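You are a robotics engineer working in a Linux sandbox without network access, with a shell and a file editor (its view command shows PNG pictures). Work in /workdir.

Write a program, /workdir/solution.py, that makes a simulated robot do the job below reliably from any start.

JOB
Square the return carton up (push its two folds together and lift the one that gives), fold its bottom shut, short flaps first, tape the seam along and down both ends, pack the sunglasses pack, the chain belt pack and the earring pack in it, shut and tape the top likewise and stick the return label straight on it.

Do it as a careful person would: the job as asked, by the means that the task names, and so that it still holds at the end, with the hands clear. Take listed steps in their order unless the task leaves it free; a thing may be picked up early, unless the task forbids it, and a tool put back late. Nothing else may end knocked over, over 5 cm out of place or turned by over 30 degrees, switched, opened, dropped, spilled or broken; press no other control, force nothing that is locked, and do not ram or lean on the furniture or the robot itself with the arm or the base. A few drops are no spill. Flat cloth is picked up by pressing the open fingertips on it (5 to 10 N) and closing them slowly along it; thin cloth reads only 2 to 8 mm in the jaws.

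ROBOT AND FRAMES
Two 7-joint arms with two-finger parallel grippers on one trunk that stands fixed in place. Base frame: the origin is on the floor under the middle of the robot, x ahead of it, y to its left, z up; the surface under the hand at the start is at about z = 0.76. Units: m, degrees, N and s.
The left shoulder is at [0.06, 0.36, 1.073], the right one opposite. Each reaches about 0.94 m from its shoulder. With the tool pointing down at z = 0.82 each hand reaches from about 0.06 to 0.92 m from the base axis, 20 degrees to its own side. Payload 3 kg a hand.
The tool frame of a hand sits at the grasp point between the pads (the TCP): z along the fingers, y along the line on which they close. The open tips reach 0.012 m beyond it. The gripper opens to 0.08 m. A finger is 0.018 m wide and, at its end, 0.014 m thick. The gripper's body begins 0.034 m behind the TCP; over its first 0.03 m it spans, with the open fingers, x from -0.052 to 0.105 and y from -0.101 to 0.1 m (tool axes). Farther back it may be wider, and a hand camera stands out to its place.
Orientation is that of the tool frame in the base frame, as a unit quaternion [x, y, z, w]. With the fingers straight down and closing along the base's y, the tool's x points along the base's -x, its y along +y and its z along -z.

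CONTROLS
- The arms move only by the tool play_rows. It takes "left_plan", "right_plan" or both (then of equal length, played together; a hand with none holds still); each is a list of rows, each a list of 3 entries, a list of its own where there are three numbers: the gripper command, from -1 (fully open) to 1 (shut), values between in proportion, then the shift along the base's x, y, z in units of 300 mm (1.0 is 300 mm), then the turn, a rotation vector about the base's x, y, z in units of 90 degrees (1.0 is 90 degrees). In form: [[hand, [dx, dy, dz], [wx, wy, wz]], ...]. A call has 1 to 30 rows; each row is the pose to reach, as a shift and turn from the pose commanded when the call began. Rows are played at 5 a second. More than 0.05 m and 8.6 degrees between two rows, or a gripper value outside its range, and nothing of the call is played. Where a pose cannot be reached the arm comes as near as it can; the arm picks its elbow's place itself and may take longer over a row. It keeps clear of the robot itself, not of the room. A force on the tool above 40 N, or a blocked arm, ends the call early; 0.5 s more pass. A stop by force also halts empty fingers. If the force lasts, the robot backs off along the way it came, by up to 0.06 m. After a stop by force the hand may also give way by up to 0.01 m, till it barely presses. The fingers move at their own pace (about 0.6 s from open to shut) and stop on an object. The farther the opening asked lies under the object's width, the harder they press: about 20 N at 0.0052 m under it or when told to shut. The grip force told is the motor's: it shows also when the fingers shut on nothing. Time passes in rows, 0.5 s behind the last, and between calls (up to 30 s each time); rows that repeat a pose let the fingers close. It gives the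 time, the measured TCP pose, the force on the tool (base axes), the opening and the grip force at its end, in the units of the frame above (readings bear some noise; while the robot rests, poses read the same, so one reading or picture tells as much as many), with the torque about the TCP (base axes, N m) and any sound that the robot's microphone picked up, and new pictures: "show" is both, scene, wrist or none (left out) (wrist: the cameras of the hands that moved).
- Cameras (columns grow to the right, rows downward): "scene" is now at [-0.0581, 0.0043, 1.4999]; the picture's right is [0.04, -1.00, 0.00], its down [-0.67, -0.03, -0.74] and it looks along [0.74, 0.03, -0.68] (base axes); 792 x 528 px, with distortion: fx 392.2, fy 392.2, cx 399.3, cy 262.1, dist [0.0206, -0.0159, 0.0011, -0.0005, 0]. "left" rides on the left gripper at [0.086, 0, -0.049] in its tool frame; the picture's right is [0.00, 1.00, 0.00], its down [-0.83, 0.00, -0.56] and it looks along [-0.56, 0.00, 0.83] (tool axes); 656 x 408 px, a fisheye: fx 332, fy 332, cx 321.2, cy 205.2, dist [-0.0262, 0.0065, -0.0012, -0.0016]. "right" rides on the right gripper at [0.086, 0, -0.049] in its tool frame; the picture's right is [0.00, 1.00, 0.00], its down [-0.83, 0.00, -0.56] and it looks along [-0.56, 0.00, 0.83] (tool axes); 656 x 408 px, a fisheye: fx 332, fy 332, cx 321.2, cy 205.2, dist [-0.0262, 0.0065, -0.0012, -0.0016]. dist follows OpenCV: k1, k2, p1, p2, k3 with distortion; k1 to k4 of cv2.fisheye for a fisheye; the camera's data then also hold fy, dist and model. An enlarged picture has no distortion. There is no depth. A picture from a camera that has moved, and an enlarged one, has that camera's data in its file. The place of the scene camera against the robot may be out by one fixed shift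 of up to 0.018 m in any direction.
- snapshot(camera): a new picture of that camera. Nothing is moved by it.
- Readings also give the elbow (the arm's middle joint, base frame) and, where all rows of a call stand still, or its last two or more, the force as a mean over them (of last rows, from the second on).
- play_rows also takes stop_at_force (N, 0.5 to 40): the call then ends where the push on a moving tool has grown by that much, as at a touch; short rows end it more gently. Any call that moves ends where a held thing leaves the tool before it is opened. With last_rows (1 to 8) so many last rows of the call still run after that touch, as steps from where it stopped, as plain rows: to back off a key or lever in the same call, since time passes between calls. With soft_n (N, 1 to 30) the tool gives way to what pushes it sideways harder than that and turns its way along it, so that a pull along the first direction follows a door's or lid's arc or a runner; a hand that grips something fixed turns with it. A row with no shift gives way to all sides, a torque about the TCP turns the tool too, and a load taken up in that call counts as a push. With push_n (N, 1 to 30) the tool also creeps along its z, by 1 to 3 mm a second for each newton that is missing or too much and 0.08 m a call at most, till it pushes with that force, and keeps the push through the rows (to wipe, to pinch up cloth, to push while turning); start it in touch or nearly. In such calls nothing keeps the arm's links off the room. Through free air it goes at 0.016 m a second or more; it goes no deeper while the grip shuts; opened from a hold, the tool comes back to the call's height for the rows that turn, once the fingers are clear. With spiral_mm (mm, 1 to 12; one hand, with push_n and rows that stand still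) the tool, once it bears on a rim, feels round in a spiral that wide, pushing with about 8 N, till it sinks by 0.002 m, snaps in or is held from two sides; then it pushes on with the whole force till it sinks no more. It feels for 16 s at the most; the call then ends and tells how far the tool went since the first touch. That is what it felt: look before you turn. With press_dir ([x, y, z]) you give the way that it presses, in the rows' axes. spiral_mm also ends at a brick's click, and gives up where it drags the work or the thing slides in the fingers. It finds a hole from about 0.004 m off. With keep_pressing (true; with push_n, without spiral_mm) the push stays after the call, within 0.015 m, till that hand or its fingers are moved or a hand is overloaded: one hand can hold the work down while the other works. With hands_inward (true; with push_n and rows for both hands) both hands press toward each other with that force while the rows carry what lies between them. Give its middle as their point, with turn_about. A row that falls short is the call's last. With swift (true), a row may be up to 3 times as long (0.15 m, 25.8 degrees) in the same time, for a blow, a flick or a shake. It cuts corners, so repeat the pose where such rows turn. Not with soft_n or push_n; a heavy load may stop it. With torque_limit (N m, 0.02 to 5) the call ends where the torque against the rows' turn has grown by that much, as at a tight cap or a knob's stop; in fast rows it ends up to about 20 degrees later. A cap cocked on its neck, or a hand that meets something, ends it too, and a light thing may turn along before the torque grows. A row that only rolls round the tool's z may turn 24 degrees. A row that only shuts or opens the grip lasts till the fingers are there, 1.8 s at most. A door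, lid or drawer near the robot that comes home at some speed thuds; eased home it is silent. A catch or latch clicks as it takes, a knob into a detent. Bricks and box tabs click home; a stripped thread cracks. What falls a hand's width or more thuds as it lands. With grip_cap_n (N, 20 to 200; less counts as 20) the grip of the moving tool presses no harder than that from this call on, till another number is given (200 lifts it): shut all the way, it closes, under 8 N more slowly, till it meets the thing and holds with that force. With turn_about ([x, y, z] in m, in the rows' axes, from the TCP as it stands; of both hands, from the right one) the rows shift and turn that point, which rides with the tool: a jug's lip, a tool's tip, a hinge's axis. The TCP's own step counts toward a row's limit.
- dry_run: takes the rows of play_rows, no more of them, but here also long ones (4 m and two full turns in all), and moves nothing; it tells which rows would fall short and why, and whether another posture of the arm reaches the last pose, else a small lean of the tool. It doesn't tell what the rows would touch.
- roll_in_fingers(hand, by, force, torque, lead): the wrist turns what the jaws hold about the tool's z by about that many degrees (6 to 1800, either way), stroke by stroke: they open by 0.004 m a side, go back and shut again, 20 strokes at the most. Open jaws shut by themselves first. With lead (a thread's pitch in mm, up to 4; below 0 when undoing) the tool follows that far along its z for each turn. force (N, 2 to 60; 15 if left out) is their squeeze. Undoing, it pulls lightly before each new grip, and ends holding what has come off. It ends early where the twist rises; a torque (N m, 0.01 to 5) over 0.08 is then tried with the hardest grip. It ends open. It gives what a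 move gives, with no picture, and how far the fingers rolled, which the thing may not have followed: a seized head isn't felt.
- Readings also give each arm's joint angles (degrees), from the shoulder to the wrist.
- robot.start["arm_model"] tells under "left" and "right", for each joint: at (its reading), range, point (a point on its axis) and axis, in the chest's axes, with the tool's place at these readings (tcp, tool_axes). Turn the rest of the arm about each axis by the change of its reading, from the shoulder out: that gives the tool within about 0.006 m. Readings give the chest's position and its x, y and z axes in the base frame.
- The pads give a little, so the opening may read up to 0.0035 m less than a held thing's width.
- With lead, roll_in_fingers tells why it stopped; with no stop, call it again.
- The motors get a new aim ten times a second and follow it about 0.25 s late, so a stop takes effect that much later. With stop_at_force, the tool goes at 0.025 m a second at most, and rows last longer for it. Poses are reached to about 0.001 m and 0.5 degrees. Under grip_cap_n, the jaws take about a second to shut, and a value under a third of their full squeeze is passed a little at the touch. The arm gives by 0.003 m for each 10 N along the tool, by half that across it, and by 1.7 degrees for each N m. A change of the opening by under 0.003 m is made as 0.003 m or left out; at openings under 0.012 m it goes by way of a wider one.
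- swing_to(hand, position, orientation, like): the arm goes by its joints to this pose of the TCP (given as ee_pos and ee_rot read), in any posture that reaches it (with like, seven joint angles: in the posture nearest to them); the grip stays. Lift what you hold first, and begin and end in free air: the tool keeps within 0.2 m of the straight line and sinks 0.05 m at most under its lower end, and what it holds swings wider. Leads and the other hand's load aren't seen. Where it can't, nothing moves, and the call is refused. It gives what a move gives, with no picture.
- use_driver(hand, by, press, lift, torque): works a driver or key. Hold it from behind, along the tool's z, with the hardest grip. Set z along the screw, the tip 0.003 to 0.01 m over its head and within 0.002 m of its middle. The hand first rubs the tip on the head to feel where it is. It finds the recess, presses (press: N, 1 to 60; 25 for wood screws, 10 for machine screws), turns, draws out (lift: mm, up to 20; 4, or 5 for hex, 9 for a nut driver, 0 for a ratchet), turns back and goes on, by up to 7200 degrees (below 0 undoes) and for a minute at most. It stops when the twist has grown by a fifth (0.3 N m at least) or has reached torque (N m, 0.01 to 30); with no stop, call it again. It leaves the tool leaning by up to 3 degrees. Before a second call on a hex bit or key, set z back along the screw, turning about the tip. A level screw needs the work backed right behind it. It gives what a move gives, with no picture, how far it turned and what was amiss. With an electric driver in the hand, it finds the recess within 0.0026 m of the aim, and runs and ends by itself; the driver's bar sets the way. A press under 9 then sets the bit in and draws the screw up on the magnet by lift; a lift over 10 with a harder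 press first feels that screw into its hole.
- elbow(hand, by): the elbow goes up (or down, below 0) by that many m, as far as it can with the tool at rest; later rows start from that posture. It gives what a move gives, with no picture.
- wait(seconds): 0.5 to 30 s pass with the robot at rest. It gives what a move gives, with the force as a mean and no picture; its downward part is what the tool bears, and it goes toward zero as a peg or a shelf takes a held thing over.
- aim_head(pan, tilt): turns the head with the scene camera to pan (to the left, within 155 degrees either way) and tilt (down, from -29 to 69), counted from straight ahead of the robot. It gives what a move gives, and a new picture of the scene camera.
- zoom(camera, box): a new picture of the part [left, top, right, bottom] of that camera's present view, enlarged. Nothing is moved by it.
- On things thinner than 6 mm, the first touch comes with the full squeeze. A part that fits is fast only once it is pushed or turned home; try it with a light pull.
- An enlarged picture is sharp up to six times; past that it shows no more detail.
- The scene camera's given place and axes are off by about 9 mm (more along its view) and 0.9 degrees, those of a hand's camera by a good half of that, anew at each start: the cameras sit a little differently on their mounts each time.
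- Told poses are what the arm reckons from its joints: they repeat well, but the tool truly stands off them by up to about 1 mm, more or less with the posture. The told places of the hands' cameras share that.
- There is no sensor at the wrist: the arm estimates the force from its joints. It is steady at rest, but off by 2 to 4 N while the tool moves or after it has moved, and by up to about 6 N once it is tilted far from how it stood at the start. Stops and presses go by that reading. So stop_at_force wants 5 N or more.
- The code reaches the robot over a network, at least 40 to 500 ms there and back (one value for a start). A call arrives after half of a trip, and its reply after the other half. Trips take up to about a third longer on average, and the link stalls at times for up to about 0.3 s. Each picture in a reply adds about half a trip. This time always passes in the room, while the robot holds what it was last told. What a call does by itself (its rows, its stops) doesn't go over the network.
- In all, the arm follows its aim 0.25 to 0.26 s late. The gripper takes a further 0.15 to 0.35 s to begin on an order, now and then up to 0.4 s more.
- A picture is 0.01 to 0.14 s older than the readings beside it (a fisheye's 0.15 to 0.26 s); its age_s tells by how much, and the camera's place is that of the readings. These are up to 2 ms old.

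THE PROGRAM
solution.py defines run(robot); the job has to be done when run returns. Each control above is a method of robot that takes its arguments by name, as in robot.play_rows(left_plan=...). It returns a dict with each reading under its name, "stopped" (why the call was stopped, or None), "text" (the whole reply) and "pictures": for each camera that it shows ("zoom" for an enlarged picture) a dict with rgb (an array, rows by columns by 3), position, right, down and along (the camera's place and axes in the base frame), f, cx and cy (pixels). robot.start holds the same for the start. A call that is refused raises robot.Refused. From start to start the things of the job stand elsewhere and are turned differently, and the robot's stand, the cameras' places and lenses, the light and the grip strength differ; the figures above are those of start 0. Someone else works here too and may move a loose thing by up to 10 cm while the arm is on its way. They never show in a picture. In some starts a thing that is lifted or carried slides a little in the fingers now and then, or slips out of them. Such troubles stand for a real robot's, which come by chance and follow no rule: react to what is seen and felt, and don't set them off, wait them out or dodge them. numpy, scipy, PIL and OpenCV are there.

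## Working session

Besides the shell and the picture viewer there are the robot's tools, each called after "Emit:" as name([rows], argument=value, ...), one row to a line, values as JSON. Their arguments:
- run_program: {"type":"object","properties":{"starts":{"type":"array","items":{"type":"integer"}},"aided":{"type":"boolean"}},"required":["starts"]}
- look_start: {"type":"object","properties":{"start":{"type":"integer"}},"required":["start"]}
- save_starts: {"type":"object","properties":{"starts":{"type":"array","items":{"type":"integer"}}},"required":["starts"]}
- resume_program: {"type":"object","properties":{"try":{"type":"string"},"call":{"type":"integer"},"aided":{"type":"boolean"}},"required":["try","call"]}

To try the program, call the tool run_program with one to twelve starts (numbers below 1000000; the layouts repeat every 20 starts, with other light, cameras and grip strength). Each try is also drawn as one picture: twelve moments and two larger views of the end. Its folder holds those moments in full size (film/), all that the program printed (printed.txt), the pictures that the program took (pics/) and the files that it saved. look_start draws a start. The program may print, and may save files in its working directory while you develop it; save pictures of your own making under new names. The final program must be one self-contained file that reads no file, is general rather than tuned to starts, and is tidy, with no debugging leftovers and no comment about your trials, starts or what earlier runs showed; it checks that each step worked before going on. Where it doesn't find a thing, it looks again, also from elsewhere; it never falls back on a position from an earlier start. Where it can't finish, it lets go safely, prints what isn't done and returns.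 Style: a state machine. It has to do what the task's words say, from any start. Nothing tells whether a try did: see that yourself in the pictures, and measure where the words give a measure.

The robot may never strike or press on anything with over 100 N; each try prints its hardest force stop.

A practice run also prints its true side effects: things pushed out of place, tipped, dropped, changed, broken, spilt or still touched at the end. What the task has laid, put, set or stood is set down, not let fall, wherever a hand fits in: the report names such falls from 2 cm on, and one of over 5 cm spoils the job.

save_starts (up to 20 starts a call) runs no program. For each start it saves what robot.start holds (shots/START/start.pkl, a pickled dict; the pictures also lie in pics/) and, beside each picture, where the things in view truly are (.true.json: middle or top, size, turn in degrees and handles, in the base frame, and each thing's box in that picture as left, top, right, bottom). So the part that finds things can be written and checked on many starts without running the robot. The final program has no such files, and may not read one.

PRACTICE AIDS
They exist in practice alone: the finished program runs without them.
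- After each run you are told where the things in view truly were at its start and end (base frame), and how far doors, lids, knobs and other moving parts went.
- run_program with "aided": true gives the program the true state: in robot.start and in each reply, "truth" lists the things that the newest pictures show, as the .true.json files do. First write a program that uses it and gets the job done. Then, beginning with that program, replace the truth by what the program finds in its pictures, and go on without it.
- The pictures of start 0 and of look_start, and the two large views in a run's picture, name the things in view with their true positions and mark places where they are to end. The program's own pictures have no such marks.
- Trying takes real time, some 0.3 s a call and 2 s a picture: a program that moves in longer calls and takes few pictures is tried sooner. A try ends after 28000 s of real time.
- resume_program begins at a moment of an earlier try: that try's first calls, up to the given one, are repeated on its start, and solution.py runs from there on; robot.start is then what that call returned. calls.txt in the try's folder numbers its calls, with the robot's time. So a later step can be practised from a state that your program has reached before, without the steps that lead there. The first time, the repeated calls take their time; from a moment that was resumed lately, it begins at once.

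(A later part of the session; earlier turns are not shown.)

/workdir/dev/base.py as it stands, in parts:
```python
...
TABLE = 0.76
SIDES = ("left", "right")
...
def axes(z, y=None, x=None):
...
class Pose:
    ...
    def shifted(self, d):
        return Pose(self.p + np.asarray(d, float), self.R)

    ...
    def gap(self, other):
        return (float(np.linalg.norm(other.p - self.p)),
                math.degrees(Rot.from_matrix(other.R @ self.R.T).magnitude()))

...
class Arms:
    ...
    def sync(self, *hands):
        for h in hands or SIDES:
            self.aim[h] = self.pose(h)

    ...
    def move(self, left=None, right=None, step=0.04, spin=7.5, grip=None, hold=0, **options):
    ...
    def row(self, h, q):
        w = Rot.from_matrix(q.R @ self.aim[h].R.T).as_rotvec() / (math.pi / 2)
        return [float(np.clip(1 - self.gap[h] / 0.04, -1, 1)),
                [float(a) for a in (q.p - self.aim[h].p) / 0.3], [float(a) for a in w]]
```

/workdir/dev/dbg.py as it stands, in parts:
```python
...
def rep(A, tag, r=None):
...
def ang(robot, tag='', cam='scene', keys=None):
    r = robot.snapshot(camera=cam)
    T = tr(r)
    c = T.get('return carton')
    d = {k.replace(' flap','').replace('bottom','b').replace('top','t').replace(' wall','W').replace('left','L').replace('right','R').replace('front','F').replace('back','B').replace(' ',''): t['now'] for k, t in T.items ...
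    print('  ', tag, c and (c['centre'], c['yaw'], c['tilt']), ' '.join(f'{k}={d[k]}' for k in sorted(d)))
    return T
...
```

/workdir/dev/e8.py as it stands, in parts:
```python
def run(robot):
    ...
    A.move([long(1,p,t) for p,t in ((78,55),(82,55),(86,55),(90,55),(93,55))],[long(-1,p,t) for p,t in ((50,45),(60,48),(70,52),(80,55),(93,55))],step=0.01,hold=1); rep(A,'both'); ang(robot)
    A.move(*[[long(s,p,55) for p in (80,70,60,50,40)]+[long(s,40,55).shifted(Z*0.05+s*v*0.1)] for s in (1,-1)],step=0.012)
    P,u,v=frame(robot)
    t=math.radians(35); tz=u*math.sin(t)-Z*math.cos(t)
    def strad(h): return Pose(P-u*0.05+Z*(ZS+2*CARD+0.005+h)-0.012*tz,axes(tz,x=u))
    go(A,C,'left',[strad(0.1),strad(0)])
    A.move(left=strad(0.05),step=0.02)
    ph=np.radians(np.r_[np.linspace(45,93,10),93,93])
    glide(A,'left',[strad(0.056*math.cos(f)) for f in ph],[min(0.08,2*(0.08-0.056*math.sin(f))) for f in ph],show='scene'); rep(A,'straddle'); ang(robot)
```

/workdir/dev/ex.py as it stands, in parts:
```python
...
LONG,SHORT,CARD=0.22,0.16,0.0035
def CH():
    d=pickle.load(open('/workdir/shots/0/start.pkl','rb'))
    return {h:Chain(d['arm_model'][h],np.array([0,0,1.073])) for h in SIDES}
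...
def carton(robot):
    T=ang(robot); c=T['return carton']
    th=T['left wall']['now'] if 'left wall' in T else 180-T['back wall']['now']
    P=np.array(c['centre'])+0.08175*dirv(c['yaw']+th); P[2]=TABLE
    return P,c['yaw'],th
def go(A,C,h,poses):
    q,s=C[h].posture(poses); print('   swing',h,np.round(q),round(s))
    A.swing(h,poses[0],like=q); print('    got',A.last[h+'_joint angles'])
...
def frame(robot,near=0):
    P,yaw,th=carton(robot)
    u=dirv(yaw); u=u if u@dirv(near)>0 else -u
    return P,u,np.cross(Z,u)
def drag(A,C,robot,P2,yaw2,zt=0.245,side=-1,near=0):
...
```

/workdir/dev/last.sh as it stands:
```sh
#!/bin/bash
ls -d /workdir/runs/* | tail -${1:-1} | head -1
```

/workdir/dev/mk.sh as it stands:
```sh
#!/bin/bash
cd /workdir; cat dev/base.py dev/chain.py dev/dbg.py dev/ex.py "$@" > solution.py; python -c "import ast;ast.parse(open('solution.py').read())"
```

Emit:
resume_program(try="runs/014_start4", call=74, aided=true)

```text
start 4: the program crashed; ended at 173 s after 24 calls; force stops 2, the hardest at 50 N; side effects: return carton back bottom is still touched; return carton front bottom is still touched; picture: runs/016_start4/film.png
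truly, at the start (base frame, m): return carton middle [0.576, -0.169, 0.762], turned -93.0 degrees; sunglasses pack middle [0.717, 0.073, 0.78], turned -89.0 degrees; return carton inside top [0.531, -0.167, 0.843], turned -93.0 degrees; chain belt pack middle [0.533, 0.075, 0.778], turned 137.0 degrees; earring pack middle [0.537, 0.192, 0.774], turned -92.0 degrees; return label middle [0.673, 0.253, 0.835], turned -119.0 degrees; return carton back wall middle [0.567, -0.329, 0.771], turned to 178.0 degrees (shut 90.0, open 0.0); return carton back top flap middle [0.659, -0.334, 0.771], turned to 0.0 degrees (shut 90.0, open 0.0); return carton back bottom flap middle [0.476, -0.324, 0.771], turned to 0.0 degrees (shut 90.0, open 0.0); return carton right bottom flap middle [0.478, -0.354, 0.765], turned to -0.0 degrees (shut 90.0, open 0.0); return carton front top flap middle [0.667, -0.174, 0.762], turned to 0.0 degrees (shut 90.0, open 0.0); return carton left wall middle [0.577, -0.139, 0.768], turned to 2.0 degrees (shut 90.0, open 0.0); blue tape gun middle [0.654, -0.563, 0.789], turned 19.0 degrees; return carton front bottom flap middle [0.484, -0.164, 0.762], turned to 0.0 degrees (shut 90.0, open 0.0); return carton left top flap middle [0.664, -0.144, 0.768], turned to 0.0 degrees (shut 90.0, open 0.0); return carton left bottom flap middle [0.49, -0.135, 0.768], turned to 0.0 degrees (shut 90.0, open 0.0)
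truly, at the end (base frame, m): return carton middle [0.565, -0.138, 0.891], turned 160.0 degrees; sunglasses pack middle [0.717, 0.073, 0.78], turned -89.0 degrees; return carton inside top [0.537, -0.215, 0.936], turned 160.0 degrees; chain belt pack middle [0.533, 0.075, 0.778], turned 137.0 degrees; earring pack middle [0.537, 0.192, 0.774], turned -92.0 degrees; return label middle [0.673, 0.253, 0.835], turned -119.0 degrees; return carton front bottom flap middle [0.565, -0.14, 0.983], turned to 2.4 degrees (shut 90.0, open 0.0); return carton left bottom flap middle [0.608, -0.24, 0.955], turned to 64.8 degrees (shut 90.0, open 0.0); return carton right bottom flap middle [0.468, -0.19, 0.952], turned to 70.9 degrees (shut 90.0, open 0.0); return carton back bottom flap middle [0.51, -0.288, 0.983], turned to 6.5 degrees (shut 90.0, open 0.0); return carton back wall middle [0.509, -0.292, 0.891], turned to 90.4 degrees (shut 90.0, open 0.0); return carton left wall middle [0.642, -0.253, 0.891], turned to 89.6 degrees (shut 90.0, open 0.0); return carton right wall middle [0.432, -0.177, 0.891], turned to 89.6 degrees (shut 90.0, open 0.0); return carton front top flap middle [0.565, -0.139, 0.8], turned to 0.7 degrees (shut 90.0, open 0.0); return carton back top flap middle [0.509, -0.29, 0.8], turned to 2.9 degrees (shut 90.0, open 0.0); return carton left top flap middle [0.641, -0.253, 0.804], turned to 1.4 degrees (shut 90.0, open 0.0)
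truly, parts that move: return carton back wall turns from 90 (shut) to 0 (open) degrees: 178 at the start, 90.4 to 178 on the way, 90.4 at the end; return carton back top flap turns from 90 (shut) to 0 (open) degrees: 0 at the start, 0 to 10 on the way, 2.9 at the end; return carton back bottom flap turns from 90 (shut) to 0 (open) degrees: 0 at the start, -1.2 to 8.6 on the way, 6.5 at the end; return carton right bottom flap turns from 90 (shut) to 0 (open) degrees: -0 at the start, -0 to 108.1 on the way, 70.9 at the end; return carton front top flap turns from 90 (shut) to 0 (open) degrees: 0 at the start, 0 to 0.9 on the way, 0.7 at the end; return carton left wall turns from 90 (shut) to 0 (open) degrees: 2 at the start, 2 to 89.6 on the way, 89.6 at the end; return carton front bottom flap turns from 90 (shut) to 0 (open) degrees: 0 at the start, -1.4 to 13.4 on the way, 2.4 at the end; return carton left top flap turns from 90 (shut) to 0 (open) degrees: 0 at the start, 0 to 1.4 on the way, 1.4 at the end
0.983] F[2.9 7.3 2.6] o0.0796 | r [0.555 -0.168 0.942] F[-3.4 -2.2 5.1] o0.0712
    ([0.576, -0.117, 0.906], 160.0, 96) BW=92.5 Bb=-0.7 Bt=10.0 Fb=8.8 Ft=0.5 LW=87.5 Lb=108.4 Lt=-0.0 RW=87.5 Rb=108.1
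out t=155.8 rt=33 | l [0.574 -0.116 0.982] F[-0.4 2.2 1.0] o0.0796 | r [0.545 -0.196 1.068] F[-0.7 -0.1 -0.5] o0.0714
    ([0.575, -0.12, 0.918], 160.0, 100) BW=92.2 Bb=-0.7 Fb=1.0 Ft=0.5 LW=87.8 Lb=69.7 Lt=-0.0 RW=87.8 Rb=65.5 Rt=-0.0
   swing right [  -7.  -22.   -0.  146.   54.   59. -108.] 25
    got [-6.6, -22.0, -1.0, 145.4, 53.5, 59.0, -107.5]
    ([0.572, -0.127, 0.924], 160.0, 103) BW=92.2 Bb=-1.2 Fb=1.0 Ft=0.5 LW=87.8 Lb=63.9 Lt=-0.0 RW=87.8 Rb=65.5 Rt=-0.0
both t=166.5 rt=48 | l [0.571 -0.124 0.973] F[0.8 2.5 2.2] o0.0796 | r [0.537 -0.217 0.997] F[-2.6 -3.6 4.3] o0.0800
    ([0.571, -0.13, 0.923], 160.0, 103) BW=92.3 Bb=0.9 Fb=0.2 Ft=0.5 LW=87.7 Lb=67.0 Lt=-0.0 RW=87.7 Rb=68.0 Rt=-0.0
both t=169.0 rt=52 | l [0.575 -0.120 0.964] F[2.6 3.4 0.0] o0.0796 | r [0.541 -0.206 0.982] F[-2.5 -4.1 5.3] o0.0800 STOP stopped in row 5 (right hand): the force on the tool passed its limit at 50 N (the readings are from after the stop); the commanded pose is now the measured one
    ([0.567, -0.128, 0.911], 160.0, 98) BW=90.5 Bb=8.6 Bt=9.2 Fb=1.7 Ft=0.5 LW=89.5 Lb=74.2 Lt=0.5 RW=89.5 Rb=76.4
    ([0.565, -0.138, 0.891], 160.0, 90) BW=90.4 Bb=6.5 Bt=2.9 Fb=2.4 Ft=0.7 LW=89.6 Lb=64.8 Lt=1.4 RW=89.6 Rb=70.9
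   swing left [  60.   16.   -6.  109.  -36.   31. -118.] 29
Traceback (most recent call last):
  File "solution.py", line 307, in run
    go(A,C,'left',[strad(0.1),strad(0)])
    ~~^^^^^^^^^^^^^^^^^^^^^^^^^^^^^^^^^^
  File "solution.py", line 249, in go
    A.swing(h,poses[0],like=q); print('    got',A.last[h+'_joint angles'])
    ~~~~~~~^^^^^^^^^^^^^^^^^^^
  File "solution.py", line 87, in swing
    self.last = self.robot.swing_to(hand=h, position=[float(a) for a in pose.p], orientation=pose.quat(), **kw)
                ~~~~~~~~~~~~~~~~~~~^^^^^^^^^^^^^^^^^^^^^^^^^^^^^^^^^^^^^^^^^^^^^^^^^^^^^^^^^^^^^^^^^^^^^^^^^^^^
Refused: it found no way there; nothing moved
```

```bash
cd /workdir; cat $(dev/last.sh)/printed.txt | cut -c1-190 | head -20
```

```text
    ([0.588, -0.088, 0.891], 160.0, 90) BW=92.7 Bb=-0.3 Bt=0.1 Fb=-1.4 Ft=0.8 LW=87.3 Lb=62.7 RW=87.3 Rb=65.5 Rt=-0.0
   swing right [ 106.  -57.  -73.  127.  -48.   63. -196.] 9
    got [105.5, -55.4, -73.2, 126.8, -47.0, 62.4, -197.1]
   swing left [   1.   27.   18.  100.   65.   76. -122.] 28
    got [1.4, 26.8, 18.5, 99.4, 65.1, 76.0, -122.0]
over t=140.8 rt=10 | l [0.600 -0.043 1.002] F[1.4 0.5 1.5] o0.0796 | r [0.556 -0.167 1.003] F[-1.5 0.4 -0.1] o0.0800
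hold t=143.6 rt=13 | l [0.600 -0.043 1.002] F[1.2 0.5 1.6] o0.0796 | r [0.555 -0.167 0.942] F[-0.5 0.8 5.2] o0.0716
    ([0.587, -0.088, 0.891], 160.0, 90) BW=92.4 Bb=-0.7 Bt=0.2 Fb=-1.4 Ft=0.9 LW=87.6 Lb=101.6 Lt=-0.0 RW=87.6 Rb=101.1 Rt=-0.0
long (0, 10, 20) t=147.0 rt=18 | l [0.583 -0.090 1.000] F[1.6 4.1 2.8] o0.0796 | r [0.555 -0.168 0.942] F[-3.4 -2.3 4.5] o0.0714
    ([0.585, -0.092, 0.892], 160.0, 90) BW=92.5 Bb=-0.7 Bt=3.1 Fb=13.4 Ft=0.5 LW=87.5 Lb=101.7 Lt=-0.0 RW=87.5 Rb=101.2 Rt=-0.0
long (30, 40) t=149.6 rt=22 | l [0.579 -0.104 0.993] F[2.7 6.2 2.8] o0.0796 | r [0.555 -0.168 0.942] F[-3.7 -3.1 4.9] o0.0712
    ([0.58, -0.104, 0.9], 160.0, 93) BW=92.5 Bb=-0.7 Bt=6.3 Fb=13.0 Ft=0.5 LW=87.5 Lb=105.3 Lt=-0.0 RW=87.5 Rb=104.6 Rt=-0.0
long (50, 58) t=152.0 rt=27 | l [0.575 -0.114 0.983] F[2.9 7.3 2.6] o0.0796 | r [0.555 -0.168 0.942] F[-3.4 -2.2 5.1] o0.0712
    ([0.576, -0.117, 0.906], 160.0, 96) BW=92.5 Bb=-0.7 Bt=10.0 Fb=8.8 Ft=0.5 LW=87.5 Lb=108.4 Lt=-0.0 RW=87.5 Rb=108.1
out t=155.8 rt=33 | l [0.574 -0.116 0.982] F[-0.4 2.2 1.0] o0.0796 | r [0.545 -0.196 1.068] F[-0.7 -0.1 -0.5] o0.0714
    ([0.575, -0.12, 0.918], 160.0, 100) BW=92.2 Bb=-0.7 Fb=1.0 Ft=0.5 LW=87.8 Lb=69.7 Lt=-0.0 RW=87.8 Rb=65.5 Rt=-0.0
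   swing right [  -7.  -22.   -0.  146.   54.   59. -108.] 25
    got [-6.6, -22.0, -1.0, 145.4, 53.5, 59.0, -107.5]
    ([0.572, -0.127, 0.924], 160.0, 103) BW=92.2 Bb=-1.2 Fb=1.0 Ft=0.5 LW=87.8 Lb=63.9 Lt=-0.0 RW=87.8 Rb=65.5 Rt=-0.0
both t=166.5 rt=48 | l [0.571 -0.124 0.973] F[0.8 2.5 2.2] o0.0796 | r [0.537 -0.217 0.997] F[-2.6 -3.6 4.3] o0.0800
```

```bash
cd /workdir
cat >> dev/ex.py <<'E'
def glide2(A,ways,**kw):
    plans={}
    for h,w in ways.items():
        rows=[]
        for p,g in w:
            A.gap[h]=g; rows.append(A.row(h,p))
        plans[h+'_plan']=rows
    A.last=A.robot.play_rows(**plans,**kw)
    if A.last['stopped']: A.sync(*ways)
    else:
        for h,w in ways.items(): A.aim[h]=w[-1][0]
def thumb(corner,i,w,phi,cz,sgn,extra=0,d=0.02,cw=-0.05,r=0.06,p=15):
    f=math.radians(phi); p=math.radians(p)
    dd=np.array([-r*math.sin(f)+(CARD+extra)*math.cos(f)-cw,(r*math.cos(f)+(CARD+extra)*math.sin(f)-cz)/math.cos(p)])
    span=math.sqrt(dd@dd-0.018**2); rho=math.atan2(dd[1],dd[0])-math.atan2(0.018,span)
    tz=math.cos(p)*i-math.sin(p)*Z; up=math.sin(p)*i+math.cos(p)*Z
    yy=math.cos(rho)*w+math.sin(rho)*up; xx=math.sin(rho)*w-math.cos(rho)*up
    g=span-0.014
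    return Pose(corner+d*i+cw*w+cz*Z+(g/2+0.014)*yy-0.009*xx-0.012*tz,axes(tz,x=sgn*xx)),g
E
cat > dev/e9.py <<'E'
def run(robot):
    A=Arms(robot); C=CH()
    drag(A,C,robot,[0.55,-0.19,TABLE],-90,near=-20)
    P,u,v=frame(robot,-90)
    ZL=0.131+0.0505+0.0015
    def th(h,phi,cz,extra=0):
        s=-1 if h=='left' else 1
        return thumb(P+s*u*0.11+s*v*0.08+Z*ZL,-s*u,s*v,phi,cz,-1,extra)
    for h,s in (('left',-1),('right',1)):
        p,g=th(h,0,0,0.014); p=p.shifted(Z*0.025)
        go(A,C,h,[p.shifted(s*u*0.07+Z*0.03),p,th(h,62,-0.003)[0]]); A.gap[h]=g
    A.move(*[[th(h,0,0,0.014)[0].shifted(Z*0.025+s*u*k) for k in (0.06,0)] for h,s in (('left',-1),('right',1))],step=0.012,hold=1,show='scene'); rep(A,'over'); ang(robot)
    for cz in (0.008,0.002,-0.001,-0.004):
        A.move(*[th(h,0,0,0.014)[0].shifted(Z*cz) for h in SIDES],step=0.005,hold=2); rep(A,f'cz {cz}'); ang(robot)
    for ph in (((0,0.01),(0,0.005),(0,0),(4,0),(8,0),(12,0),(16,0),(20,0)),[(p,0) for p in range(24,45,4)],[(p,0) for p in range(48,65,4)]):
        ph=list(ph)+[ph[-1]]*2
        glide2(A,{h:[(lambda a:(a[0].shifted(-Z*0.003),a[1]))(th(h,p,-0.001,e)) for p,e in ph] for h in SIDES},show='scene'); rep(A,f'phi {ph[-1]}'); ang(robot)
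    A.move(*[[A.aim[h].shifted(Z*0.004),A.aim[h].shifted(Z*0.008+s*u*0.06),A.aim[h].shifted(Z*0.05+s*u*0.1)] for h,s in (('left',-1),('right',1))],step=0.008); rep(A,'out')
    P,u,v=frame(robot,-90)
    t=math.radians(35); tz=u*math.sin(t)-Z*math.cos(t)
    def strad(h): return Pose(P-u*0.04+Z*(ZL+CARD+0.005+h)-0.012*tz,axes(tz,x=u))
    go(A,C,'left',[strad(0.12).shifted(-u*0.05),strad(0)])
    A.move(left=[strad(0.09),strad(0.062)],grip={'left':0.08},step=0.02); ang(robot)
    for ph in ((30,35,40,45,50,50),(55,60,65,70,70),(75,80,85,90,94,94,94)):
        ph=np.radians(ph)
        glide2(A,{'left':[(strad(0.068*math.cos(f)),min(0.08,2*(0.08-0.068*math.sin(f)+CARD*math.cos(f)))) for f in ph]},show='scene'); rep(A,'straddle'); ang(robot)
E
dev/mk.sh dev/e9.py
```

```text
(no output)
```

Emit:
resume_program(try="runs/014_start4", call=74, aided=true)

```text
start 4: the program ran to its end; ended at 199 s after 37 calls; force stops 1, the hardest at 48 N; side effects: return carton back bottom is still touched; picture: runs/017_start4/film.png
truly, at the start (base frame, m): return carton middle [0.576, -0.169, 0.762], turned -93.0 degrees; sunglasses pack middle [0.717, 0.073, 0.78], turned -89.0 degrees; return carton inside top [0.531, -0.167, 0.843], turned -93.0 degrees; chain belt pack middle [0.533, 0.075, 0.778], turned 137.0 degrees; earring pack middle [0.537, 0.192, 0.774], turned -92.0 degrees; return label middle [0.673, 0.253, 0.835], turned -119.0 degrees; return carton back wall middle [0.567, -0.329, 0.771], turned to 178.0 degrees (shut 90.0, open 0.0); return carton back top flap middle [0.659, -0.334, 0.771], turned to 0.0 degrees (shut 90.0, open 0.0); return carton back bottom flap middle [0.476, -0.324, 0.771], turned to 0.0 degrees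 (shut 90.0, open 0.0); return carton right bottom flap middle [0.478, -0.354, 0.765], turned to -0.0 degrees (shut 90.0, open 0.0); return carton front top flap middle [0.667, -0.174, 0.762], turned to 0.0 degrees (shut 90.0, open 0.0); return carton left wall middle [0.577, -0.139, 0.768], turned to 2.0 degrees (shut 90.0, open 0.0); blue tape gun middle [0.654, -0.563, 0.789], turned 19.0 degrees; return carton front bottom flap middle [0.484, -0.164, 0.762], turned to 0.0 degrees (shut 90.0, open 0.0); return carton left top flap middle [0.664, -0.144, 0.768], turned to 0.0 degrees (shut 90.0, open 0.0); return carton left bottom flap middle [0.49, -0.135, 0.768], turned to 0.0 degrees (shut 90.0, open 0.0)
truly, at the end (base frame, m): return carton middle [0.689, -0.122, 0.891], turned 86.0 degrees; sunglasses pack middle [0.717, 0.073, 0.78], turned -89.0 degrees; return carton inside top [0.608, -0.116, 0.936], turned 86.0 degrees; chain belt pack middle [0.533, 0.075, 0.778], turned 137.0 degrees; earring pack middle [0.537, 0.192, 0.774], turned -92.0 degrees; return label middle [0.673, 0.253, 0.835], turned -119.0 degrees; return carton back bottom flap middle [0.552, -0.111, 0.973], turned to 40.2 degrees (shut 90.0, open 0.0); return carton right bottom flap middle [0.612, -0.044, 0.94], turned to 87.0 degrees (shut 90.0, open 0.0); return carton left bottom flap middle [0.603, -0.187, 0.941], turned to 85.4 degrees (shut 90.0, open 0.0); return carton front bottom flap middle [0.673, -0.121, 0.979], turned to 24.4 degrees (shut 90.0, open 0.0); return carton back wall middle [0.526, -0.109, 0.891], turned to 90.8 degrees (shut 90.0, open 0.0); return carton left wall middle [0.6, -0.227, 0.891], turned to 89.2 degrees (shut 90.0, open 0.0); return carton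 right wall middle [0.615, -0.004, 0.891], turned to 89.2 degrees (shut 90.0, open 0.0); return carton left top flap middle [0.6, -0.227, 0.804], turned to -0.0 degrees (shut 90.0, open 0.0); return carton back top flap middle [0.526, -0.109, 0.8], turned to 0.1 degrees (shut 90.0, open 0.0); return carton right top flap middle [0.616, -0.004, 0.804], turned to -0.0 degrees (shut 90.0, open 0.0)
truly, parts that move: return carton back wall turns from 90 (shut) to 0 (open) degrees: 178 at the start, 88.9 to 178 on the way, 90.8 at the end; return carton back top flap turns from 90 (shut) to 0 (open) degrees: 0 at the start, -0.2 to 1.3 on the way, 0.1 at the end; return carton back bottom flap turns from 90 (shut) to 0 (open) degrees: 0 at the start, -1.1 to 50.4 on the way, 40.2 at the end; return carton right bottom flap turns from 90 (shut) to 0 (open) degrees: -0 at the start, -0 to 90.5 on the way, 87 at the end; return carton front top flap turns from 90 (shut) to 0 (open) degrees: 0 at the start, 0 to 1.2 on the way, 0.9 at the end; return carton left wall turns from 90 (shut) to 0 (open) degrees: 2 at the start, 2 to 91.1 on the way, 89.2 at the end; return carton front bottom flap turns from 90 (shut) to 0 (open) degrees: 0 at the start, -1.4 to 51.2 on the way, 24.4 at the end; return carton left top flap turns from 90 (shut) to 0 (open) degrees: 0 at the start, 0 to 0 on the way, -0 at the end
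W=87.3 Rb=75.2 Rt=-0.0
cz -0.004 t=170.6 rt=42 | l [0.481 -0.096 0.979] F[1.8 -1.3 10.9] o0.0747 | r [0.620 -0.278 0.979] F[-1.0 0.5 11.1] o0.0751
    ([0.632, -0.191, 0.891], 90.0, 90) BW=92.7 Bb=-1.1 Bt=-0.2 Fb=-1.4 Ft=1.2 LW=87.3 Lb=78.5 Lt=-0.0 RW=87.3 Rb=77.0 Rt=-0.0
phi (20, 0) t=174.2 rt=48 | l [0.498 -0.095 0.977] F[-3.4 2.0 4.1] o0.0526 | r [0.602 -0.280 0.977] F[3.2 -2.2 4.3] o0.0528
    ([0.632, -0.194, 0.891], 86.0, 90) BW=90.1 Bb=13.4 Bt=0.0 Fb=14.3 Ft=0.3 LW=89.9 Lb=89.6 Lt=-0.0 RW=89.9 Rb=90.5 Rt=-0.0
phi (44, 0) t=177.6 rt=54 | l [0.508 -0.094 0.974] F[-5.6 3.2 11.3] o0.0329 | r [0.591 -0.281 0.974] F[6.4 -0.9 10.4] o0.0338
    ([0.63, -0.203, 0.891], 79.0, 90) BW=88.9 Bb=29.0 Bt=-0.0 Fb=28.5 Ft=0.1 LW=91.1 Lb=86.8 Lt=-0.0 RW=91.1 Rb=87.2 Rt=-0.0
phi (64, 0) t=180.9 rt=60 | l [0.516 -0.094 0.966] F[-2.7 -2.5 9.6] o0.0137 | r [0.583 -0.281 0.967] F[2.0 1.7 9.8] o0.0139
    ([0.63, -0.205, 0.891], 78.0, 90) BW=90.1 Bb=50.4 Bt=-0.2 Fb=51.2 Ft=0.4 LW=89.9 Lb=87.2 Lt=-0.0 RW=89.9 Rb=87.2 Rt=-0.0
out t=184.0 rt=64 | l [0.518 -0.044 0.970] F[2.6 -0.5 1.4] o0.0153 | r [0.582 -0.330 0.970] F[-0.9 -0.5 0.8] o0.0116 STOP stopped in row 8 (right hand): the held thing left the tool; the commanded pose is now the measured one
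    ([0.628, -0.178, 0.891], 75.0, 89) BW=92.4 Bb=42.0 Bt=0.5 Fb=25.0 Ft=-0.0 LW=87.6 Lb=88.2 Lt=-0.0 RW=87.6 Rb=88.6 Rt=-0.0
   swing left [ 26.  15.   6. 102.  38.  58.  88.] 29
    got [14.6, 18.8, 18.7, 107.4, 47.3, 55.1, 98.5]
    ([0.664, -0.154, 0.891], 71.0, 90) BW=90.1 Bb=22.8 Bt=0.8 Fb=23.7 Ft=0.9 LW=89.9 Lb=83.6 Lt=-0.0 RW=89.9 Rb=83.4 Rt=-0.0
straddle t=192.0 rt=73 | l [0.564 -0.107 1.007] F[0.5 -1.1 9.9] o0.0603 | r [0.582 -0.330 0.970] F[-2.3 -1.7 -0.2] o0.0116
    ([0.669, -0.148, 0.891], 74.0, 90) BW=90.1 Bb=24.2 Bt=1.2 Fb=23.4 Ft=0.9 LW=89.9 Lb=83.5 Lt=-0.0 RW=89.9 Rb=83.6 Rt=-0.0
straddle t=195.3 rt=79 | l [0.565 -0.107 1.001] F[1.0 -3.1 35.2] o0.0384 | r [0.581 -0.330 0.971] F[-2.3 -1.8 -0.6] o0.0116
    ([0.682, -0.129, 0.891], 83.0, 90) BW=90.1 Bb=31.2 Bt=1.3 Fb=23.4 LW=89.9 Lb=84.9 Lt=-0.0 RW=89.9 Rb=84.9 Rt=-0.0
straddle t=197.9 rt=83 | l [0.569 -0.107 0.997] F[1.1 2.4 5.1] o0.0251 | r [0.582 -0.330 0.970] F[-1.7 -1.4 -0.3] o0.0116 STOP stopped in row 4 (left hand): the force on the tool passed its limit at 48 N (the readings are from after the stop); the commanded pose is now the measured one
    ([0.689, -0.122, 0.891], 86.0, 90) BW=90.8 Bb=40.2 Bt=0.1 Fb=24.4 LW=89.2 Lb=85.4 Lt=-0.0 RW=89.2 Rb=87.0 Rt=-0.0
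```

```bash
cd /workdir; cat $(dev/last.sh)/printed.txt | cut -c1-190 | head -26
```

```text
    ([0.588, -0.088, 0.891], 160.0, 90) BW=92.7 Bb=-0.3 Bt=0.1 Fb=-1.4 Ft=0.8 LW=87.3 Lb=62.7 RW=87.3 Rb=65.5 Rt=-0.0
   swing right [   7.  -12.    7.  129.    2.   62. -147.] 30
    got [7.2, -11.7, 6.7, 129.5, 1.5, 62.0, -146.8]
pinch t=139.1 rt=8 | l [0.399 0.121 1.101] F[0.9 1.4 1.8] o0.0000 | r [0.529 -0.240 1.005] F[0.5 0.8 1.0] o0.0034
turned t=143.9 rt=16 | l [0.399 0.121 1.101] F[1.2 1.9 1.8] o0.0000 | r [0.468 -0.189 1.006] F[0.2 0.3 0.0] o0.0034
    ([0.632, -0.191, 0.891], 90.0, 90) BW=92.7 Bb=-0.1 Bt=0.1 Fb=-1.4 Ft=0.9 LW=87.3 Lb=62.7 Lt=-0.0 RW=87.3 Rb=65.5 Rt=-0.0
   swing left [-28.   5.  58. 136. 100.  56.  73.] 21
    got [-25.0, 4.9, 54.9, 135.6, 100.5, 56.4, 72.7]
   swing right [-15.  20.  -4. 112.  67.  95.  13.] 29
    got [-15.6, 20.0, -4.1, 111.6, 67.1, 94.7, 13.4]
over t=160.8 rt=30 | l [0.481 -0.094 1.004] F[0.4 0.4 -0.2] o0.0757 | r [0.620 -0.279 1.004] F[-0.4 -0.7 0.3] o0.0764
    ([0.632, -0.191, 0.891], 90.0, 90) BW=92.7 Bb=-0.1 Bt=0.1 Fb=-1.4 Ft=0.9 LW=87.3 Lb=62.7 Lt=-0.0 RW=87.3 Rb=65.5 Rt=-0.0
cz 0.008 t=163.8 rt=33 | l [0.481 -0.095 0.988] F[0.7 1.6 0.9] o0.0757 | r [0.619 -0.279 0.988] F[-1.6 -0.6 2.3] o0.0760
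    ([0.632, -0.191, 0.891], 90.0, 90) BW=92.7 Bb=-0.1 Bt=0.1 Fb=-1.4 Ft=0.9 LW=87.3 Lb=65.0 Lt=-0.0 RW=87.3 Rb=65.5 Rt=-0.0
cz 0.002 t=166.2 rt=36 | l [0.481 -0.096 0.983] F[0.1 -0.4 6.6] o0.0750 | r [0.619 -0.279 0.982] F[-1.3 -1.0 3.6] o0.0760
    ([0.632, -0.191, 0.891], 90.0, 90) BW=92.7 Bb=-0.5 Bt=0.1 Fb=-1.4 Ft=0.9 LW=87.3 Lb=77.0 Lt=-0.0 RW=87.3 Rb=71.6 Rt=-0.0
cz -0.001 t=168.4 rt=39 | l [0.481 -0.096 0.981] F[0.9 -1.2 9.3] o0.0749 | r [0.619 -0.279 0.981] F[-1.3 0.7 7.0] o0.0757
    ([0.632, -0.191, 0.891], 90.0, 90) BW=92.7 Bb=-0.9 Bt=0.1 Fb=-1.4 Ft=0.9 LW=87.3 Lb=77.6 Lt=-0.0 RW=87.3 Rb=75.2 Rt=-0.0
cz -0.004 t=170.6 rt=42 | l [0.481 -0.096 0.979] F[1.8 -1.3 10.9] o0.0747 | r [0.620 -0.278 0.979] F[-1.0 0.5 11.1] o0.0751
    ([0.632, -0.191, 0.891], 90.0, 90) BW=92.7 Bb=-1.1 Bt=-0.2 Fb=-1.4 Ft=1.2 LW=87.3 Lb=78.5 Lt=-0.0 RW=87.3 Rb=77.0 Rt=-0.0
phi (20, 0) t=174.2 rt=48 | l [0.498 -0.095 0.977] F[-3.4 2.0 4.1] o0.0526 | r [0.602 -0.280 0.977] F[3.2 -2.2 4.3] o0.0528
    ([0.632, -0.194, 0.891], 86.0, 90) BW=90.1 Bb=13.4 Bt=0.0 Fb=14.3 Ft=0.3 LW=89.9 Lb=89.6 Lt=-0.0 RW=89.9 Rb=90.5 Rt=-0.0
phi (44, 0) t=177.6 rt=54 | l [0.508 -0.094 0.974] F[-5.6 3.2 11.3] o0.0329 | r [0.591 -0.281 0.974] F[6.4 -0.9 10.4] o0.0338
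    ([0.63, -0.203, 0.891], 79.0, 90) BW=88.9 Bb=29.0 Bt=-0.0 Fb=28.5 Ft=0.1 LW=91.1 Lb=86.8 Lt=-0.0 RW=91.1 Rb=87.2 Rt=-0.0
phi (64, 0) t=180.9 rt=60 | l [0.516 -0.094 0.966] F[-2.7 -2.5 9.6] o0.0137 | r [0.583 -0.281 0.967] F[2.0 1.7 9.8] o0.0139
    ([0.63, -0.205, 0.891], 78.0, 90) BW=90.1 Bb=50.4 Bt=-0.2 Fb=51.2 Ft=0.4 LW=89.9 Lb=87.2 Lt=-0.0 RW=89.9 Rb=87.2 Rt=-0.0
```

```bash
cd /workdir
cat >> dev/ex.py <<'E'
def thumb(corner,i,w,phi,cz,sgn,play_in=0.0015,play_out=0.0015,d=0.023,r=0.068,p=15):
    f=math.radians(phi); p=math.radians(p)
    out=np.array([-r*math.sin(f)+(CARD+play_out)*math.cos(f),r*math.cos(f)+(CARD+play_out)*math.sin(f)])
    rho=1.2
    for k in range(12):
        hgt=(0.015*math.sin(rho)+0.0175*max(0,-math.cos(rho)))*math.cos(p)
        inn=np.array([-hgt*math.tan(f)-play_in/math.cos(f),hgt+cz])
        dd=(out-inn)/[1,math.cos(p)]
        g=math.sqrt(max(dd@dd-0.0175**2,1e-4)); rho=0.5*rho+0.5*(math.atan2(dd[1],dd[0])-math.atan2(0.0175,g))
    tz=math.cos(p)*i-math.sin(p)*Z; up=math.sin(p)*i+math.cos(p)*Z
    yy=math.cos(rho)*w+math.sin(rho)*up; xx=math.sin(rho)*w-math.cos(rho)*up
    return Pose(corner+(d+0.004)*i+inn[0]*w+inn[1]*Z+g/2*yy-0.00875*xx-0.012*tz,axes(tz,x=sgn*xx)),g
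E
cat > dev/e9.py <<'E'
def run(robot):
    A=Arms(robot); C=CH()
    P,u,v=frame(robot,-90)
    ZL=0.131+0.0505+0.0015
    def th(h,phi,cz,pi=0.0015,po=0.0015):
        s=-1 if h=='left' else 1
        p,g=thumb(P+s*u*0.11+s*v*0.08+Z*ZL,-s*u,s*v,phi,0,-1,pi,po)
        return p.shifted(Z*cz),g
    for ph in (0,20,40,55,66): print(ph,th('left',ph,0)[1],th('left',ph,0)[0].R[:,1])
    for h,s in (('left',-1),('right',1)):
        p,g=th(h,0,0.02,0.008,0.012)
        go(A,C,h,[p.shifted(s*u*0.07+Z*0.03),p,th(h,62,-0.003)[0]]); A.gap[h]=g
    A.move(*[[th(h,0,0.02,0.008,0.012)[0].shifted(s*u*k) for k in (0.06,0)] for h,s in (('left',-1),('right',1))],step=0.012,hold=1,show='scene'); rep(A,'over'); ang(robot)
    for cz in (0.002,-0.004):
        A.move(*[th(h,0,cz,0.008,0.012)[0] for h in SIDES],step=0.005,hold=2); rep(A,f'cz {cz}'); ang(robot)
    for ph in (((0,0.006,0.008),(0,0.004,0.004),(0,),(4,),(8,),(12,),(16,),(20,)),[(p,) for p in range(24,45,4)],[(p,) for p in range(47,69,3)]):
        ph=list(ph)+[ph[-1]]*2
        glide2(A,{h:[th(h,p[0],-0.003,*p[1:]) for p in ph] for h in SIDES},show='scene'); rep(A,f'phi {ph[-1]}'); ang(robot)
    glide2(A,{h:[th(h,p,cz,pi,po) for p,cz,pi,po in ((62,-0.002,0.002,0.003),(56,0,0.003,0.005),(50,0.002,0.004,0.008),(44,0.004,0.006,0.01),(38,0.006,0.008,0.012),(32,0.008,0.012,0.014),(32,0.008,0.012,0.014))] for h in SIDES}); rep(A,'back'); ang(robot)
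    A.move(*[[A.aim[h].shifted(Z*0.004+s*u*0.06),A.aim[h].shifted(Z*0.05+s*u*0.1)] for h,s in (('left',-1),('right',1))],step=0.012); rep(A,'out')
    P,u,v=frame(robot,-90)
    t=math.radians(35); tz=u*math.sin(t)-Z*math.cos(t)
    def strad(h): return Pose(P-u*0.05+Z*(ZL+0.005+h)-0.012*tz,axes(tz,x=u))
    go(A,C,'left',[strad(0.12).shifted(-u*0.05),strad(0)])
    A.move(left=[strad(0.09),strad(0.072)],grip={'left':0.08},step=0.02); ang(robot)
    r=0.068
    for ph in ((25,30,35,40,45,50,50),(55,60,65,70,70),(75,80,85,90,93,93,93)):
        ph=np.radians(ph)
        glide2(A,{'left':[(strad(r*math.cos(f)+CARD*math.sin(f)),min(0.08,2*(0.08-r*math.sin(f)+CARD*math.cos(f)))) for f in ph]},show='scene'); rep(A,'straddle'); ang(robot)
E
dev/mk.sh dev/e9.py; sed -n 74,86p runs/017_start4/calls.txt
```

```text
74 130.5 s snapshot
75 131.2 s snapshot
76 133.9 s swing_to
77 136.6 s play_rows
78 139.1 s play_rows
79 143.9 s play_rows
80 146.0 s play_rows
81 148.7 s play_rows
82 149.1 s snapshot
83 154.3 s swing_to
84 158.1 s swing_to
85 160.8 s play_rows
86 161.4 s snapshot
```

Emit:
resume_program(try="runs/017_start4", call=82, aided=true)

```text
start 4: the program crashed; ended at 178 s after 16 calls; force stops 0; side effects: return carton back bottom is still touched; return carton right bottom is still touched; return carton front bottom is still touched; return carton left bottom is still touched; picture: runs/018_start4/film.png
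truly, at the start (base frame, m): return carton middle [0.576, -0.169, 0.762], turned -93.0 degrees; sunglasses pack middle [0.717, 0.073, 0.78], turned -89.0 degrees; return carton inside top [0.531, -0.167, 0.843], turned -93.0 degrees; chain belt pack middle [0.533, 0.075, 0.778], turned 137.0 degrees; earring pack middle [0.537, 0.192, 0.774], turned -92.0 degrees; return label middle [0.673, 0.253, 0.835], turned -119.0 degrees; return carton back wall middle [0.567, -0.329, 0.771], turned to 178.0 degrees (shut 90.0, open 0.0); return carton back top flap middle [0.659, -0.334, 0.771], turned to 0.0 degrees (shut 90.0, open 0.0); return carton back bottom flap middle [0.476, -0.324, 0.771], turned to 0.0 degrees (shut 90.0, open 0.0); return carton right bottom flap middle [0.478, -0.354, 0.765], turned to -0.0 degrees (shut 90.0, open 0.0); return carton front top flap middle [0.667, -0.174, 0.762], turned to 0.0 degrees (shut 90.0, open 0.0); return carton left wall middle [0.577, -0.139, 0.768], turned to 2.0 degrees (shut 90.0, open 0.0); blue tape gun middle [0.654, -0.563, 0.789], turned 19.0 degrees; return carton front bottom flap middle [0.484, -0.164, 0.762], turned to 0.0 degrees (shut 90.0, open 0.0); return carton left top flap middle [0.664, -0.144, 0.768], turned to 0.0 degrees (shut 90.0, open 0.0); return carton left bottom flap middle [0.49, -0.135, 0.768], turned to 0.0 degrees (shut 90.0, open 0.0)
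truly, at the end (base frame, m): return carton middle [0.635, -0.209, 0.891], turned 78.0 degrees; sunglasses pack middle [0.717, 0.073, 0.78], turned -89.0 degrees; return carton inside top [0.555, -0.191, 0.936], turned 78.0 degrees; chain belt pack middle [0.533, 0.075, 0.778], turned 137.0 degrees; earring pack middle [0.537, 0.192, 0.774], turned -92.0 degrees; return label middle [0.673, 0.253, 0.835], turned -119.0 degrees; return carton left bottom flap middle [0.537, -0.263, 0.936], turned to 93.6 degrees (shut 90.0, open 0.0); return carton right bottom flap middle [0.571, -0.124, 0.932], turned to 99.4 degrees (shut 90.0, open 0.0); return carton front bottom flap middle [0.602, -0.201, 0.965], turned to 54.9 degrees (shut 90.0, open 0.0); return carton left wall middle [0.53, -0.303, 0.891], turned to 92.3 degrees (shut 90.0, open 0.0); return carton right wall middle [0.578, -0.085, 0.891], turned to 92.3 degrees (shut 90.0, open 0.0); return carton back bottom flap middle [0.503, -0.186, 0.969], turned to 48.7 degrees (shut 90.0, open 0.0); return carton back wall middle [0.474, -0.18, 0.891], turned to 87.7 degrees (shut 90.0, open 0.0); return carton left top flap middle [0.53, -0.303, 0.804], turned to -0.0 degrees (shut 90.0, open 0.0); return carton right top flap middle [0.578, -0.085, 0.804], turned to -0.0 degrees (shut 90.0, open 0.0); return carton front top flap middle [0.636, -0.209, 0.8], turned to -1.3 degrees (shut 90.0, open 0.0)
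truly, parts that move: return carton back wall turns from 90 (shut) to 0 (open) degrees: 178 at the start, 87.7 to 178 on the way, 87.7 at the end; return carton back top flap turns from 90 (shut) to 0 (open) degrees: 0 at the start, 0 to 2.8 on the way, 2.8 at the end; return carton back bottom flap turns from 90 (shut) to 0 (open) degrees: 0 at the start, -1.3 to 48.7 on the way, 48.7 at the end; return carton right bottom flap turns from 90 (shut) to 0 (open) degrees: -0 at the start, -0 to 99.6 on the way, 99.4 at the end; return carton front top flap turns from 90 (shut) to 0 (open) degrees: 0 at the start, -1.3 to 1.1 on the way, -1.3 at the end; return carton left wall turns from 90 (shut) to 0 (open) degrees: 2 at the start, 2 to 92.3 on the way, 92.3 at the end; return carton front bottom flap turns from 90 (shut) to 0 (open) degrees: 0 at the start, -1.4 to 54.9 on the way, 54.9 at the end; return carton left top flap turns from 90 (shut) to 0 (open) degrees: 0 at the start, 0 to 0 on the way, -0 at the end
1, 0.891], 90.0, 90) BW=92.7 Bb=-0.1 Bt=0.1 Fb=-1.4 Ft=0.9 LW=87.3 Lb=62.7 Lt=-0.0 RW=87.3 Rb=65.5 Rt=-0.0
cz 0.002 t=162.4 rt=32 | l [0.467 -0.100 0.990] F[0.8 -1.6 7.4] o0.0602 | r [0.633 -0.274 0.989] F[0.7 1.6 4.2] o0.0599
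    ([0.632, -0.191, 0.891], 90.0, 90) BW=92.7 Bb=-0.6 Bt=0.1 Fb=-1.4 Ft=0.9 LW=87.3 Lb=77.3 Lt=-0.0 RW=87.3 Rb=72.1 Rt=-0.0
cz -0.004 t=164.8 rt=35 | l [0.467 -0.101 0.986] F[3.1 -4.8 11.9] o0.0595 | r [0.633 -0.274 0.986] F[-2.5 -0.1 9.9] o0.0592
    ([0.632, -0.191, 0.891], 90.0, 90) BW=92.7 Bb=-1.3 Bt=0.1 Fb=-1.4 Ft=0.9 LW=87.3 Lb=78.0 Lt=-0.0 RW=87.3 Rb=77.4 Rt=-0.0
phi (20,) t=168.4 rt=41 | l [0.482 -0.100 0.984] F[-1.8 -0.3 3.8] o0.0533 | r [0.619 -0.275 0.985] F[2.8 1.3 5.9] o0.0519
    ([0.635, -0.191, 0.891], 91.0, 90) BW=90.5 Bb=15.6 Bt=1.5 Fb=20.2 Ft=1.1 LW=89.5 Lb=84.4 Lt=-0.0 RW=89.5 Rb=87.8 Rt=-0.0
phi (44,) t=172.3 rt=47 | l [0.499 -0.098 0.978] F[-6.0 -1.0 1.0] o0.0436 | r [0.600 -0.277 0.978] F[4.9 0.5 2.0] o0.0432
    ([0.633, -0.193, 0.892], 88.0, 89) BW=89.5 Bb=38.7 Bt=1.4 Fb=41.5 Ft=-0.7 LW=90.5 Lb=91.4 Lt=-0.0 RW=90.5 Rb=96.8 Rt=-0.0
phi (68,) t=176.1 rt=54 | l [0.522 -0.092 0.968] F[-5.0 6.5 8.2] o0.0298 | r [0.580 -0.285 0.969] F[2.1 -8.0 9.3] o0.0263
    ([0.635, -0.209, 0.891], 78.0, 90) BW=87.7 Bb=48.6 Bt=2.8 Fb=54.9 Ft=-1.3 LW=92.3 Lb=93.6 Lt=-0.0 RW=92.3 Rb=99.5 Rt=-0.0
Traceback (most recent call last):
  File "solution.py", line 330, in run
    glide2(A,{h:[th(h,p,cz,pi,po) for p,cz,pi,po in ((62,-0.002,0.002,0.003),(56,0,0.003,0.005),(50,0.002,0.004,0.008),(44,0.004,0.006,0.01),(38,0.006,0.008,0.012),(32,0.008,0.012,0.014),(32,0.008,0.012,0.014))] for h in SIDES}); rep(A,'back'); ang(robot)
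    ~~~~~~^^^^^^^^^^^^^^^^^^^^^^^^^^^^^^^^^^^^^^^^^^^^^^^^^^^^^^^^^^^^^^^^^^^^^^^^^^^^^^^^^^^^^^^^^^^^^^^^^^^^^^^^^^^^^^^^^^^^^^^^^^^^^^^^^^^^^^^^^^^^^^^^^^^^^^^^^^^^^^^^^^^^^^^^^^^^^^^^^^^^^^^^^^^^^^^^^^^^^^^^^^^^^^^^^^^^^^^^^^
  File "solution.py", line 288, in glide2
    A.last=A.robot.play_rows(**plans,**kw)
           ~~~~~~~~~~~~~~~~~^^^^^^^^^^^^^^
Refused: row 6 steps farther than a row can; nothing moved
```

```bash
cd /workdir; cat $(dev/last.sh)/printed.txt | cut -c1-190 | head -22
```

```text
    ([0.632, -0.191, 0.891], 90.0, 90) BW=92.7 Bb=-0.1 Bt=0.1 Fb=-1.4 Ft=0.9 LW=87.3 Lb=62.7 Lt=-0.0 RW=87.3 Rb=65.5 Rt=-0.0
0 0.05435998920562111 [-0.41278566 -0.23573968  0.87979248]
20 0.051398208903545434 [-0.11040162 -0.2572369   0.96002118]
40 0.04291727314544048 [ 0.1506399  -0.25586558  0.95490336]
55 0.030943063107821137 [ 0.23831615 -0.25136186  0.93809521]
66 0.018599995420026248 [ 0.11862824 -0.25699146  0.95910517]
   swing left [ 128.  -76.  -96.  144.  -28.   -1. -187.] 8
    got [127.8, -76.3, -97.0, 143.9, -30.7, -0.5, -184.6]
   swing right [-18.  22.  -1. 109.  67.  94.  -6.] 29
    got [-18.1, 21.6, -0.3, 109.2, 67.0, 93.6, -6.0]
over t=159.4 rt=29 | l [0.467 -0.100 1.006] F[1.0 -0.8 0.9] o0.0611 | r [0.634 -0.274 1.006] F[-0.5 -2.1 0.8] o0.0605
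    ([0.632, -0.191, 0.891], 90.0, 90) BW=92.7 Bb=-0.1 Bt=0.1 Fb=-1.4 Ft=0.9 LW=87.3 Lb=62.7 Lt=-0.0 RW=87.3 Rb=65.5 Rt=-0.0
cz 0.002 t=162.4 rt=32 | l [0.467 -0.100 0.990] F[0.8 -1.6 7.4] o0.0602 | r [0.633 -0.274 0.989] F[0.7 1.6 4.2] o0.0599
    ([0.632, -0.191, 0.891], 90.0, 90) BW=92.7 Bb=-0.6 Bt=0.1 Fb=-1.4 Ft=0.9 LW=87.3 Lb=77.3 Lt=-0.0 RW=87.3 Rb=72.1 Rt=-0.0
cz -0.004 t=164.8 rt=35 | l [0.467 -0.101 0.986] F[3.1 -4.8 11.9] o0.0595 | r [0.633 -0.274 0.986] F[-2.5 -0.1 9.9] o0.0592
    ([0.632, -0.191, 0.891], 90.0, 90) BW=92.7 Bb=-1.3 Bt=0.1 Fb=-1.4 Ft=0.9 LW=87.3 Lb=78.0 Lt=-0.0 RW=87.3 Rb=77.4 Rt=-0.0
phi (20,) t=168.4 rt=41 | l [0.482 -0.100 0.984] F[-1.8 -0.3 3.8] o0.0533 | r [0.619 -0.275 0.985] F[2.8 1.3 5.9] o0.0519
    ([0.635, -0.191, 0.891], 91.0, 90) BW=90.5 Bb=15.6 Bt=1.5 Fb=20.2 Ft=1.1 LW=89.5 Lb=84.4 Lt=-0.0 RW=89.5 Rb=87.8 Rt=-0.0
phi (44,) t=172.3 rt=47 | l [0.499 -0.098 0.978] F[-6.0 -1.0 1.0] o0.0436 | r [0.600 -0.277 0.978] F[4.9 0.5 2.0] o0.0432
    ([0.633, -0.193, 0.892], 88.0, 89) BW=89.5 Bb=38.7 Bt=1.4 Fb=41.5 Ft=-0.7 LW=90.5 Lb=91.4 Lt=-0.0 RW=90.5 Rb=96.8 Rt=-0.0
phi (68,) t=176.1 rt=54 | l [0.522 -0.092 0.968] F[-5.0 6.5 8.2] o0.0298 | r [0.580 -0.285 0.969] F[2.1 -8.0 9.3] o0.0263
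    ([0.635, -0.209, 0.891], 78.0, 90) BW=87.7 Bb=48.6 Bt=2.8 Fb=54.9 Ft=-1.3 LW=92.3 Lb=93.6 Lt=-0.0 RW=92.3 Rb=99.5 Rt=-0.0
```

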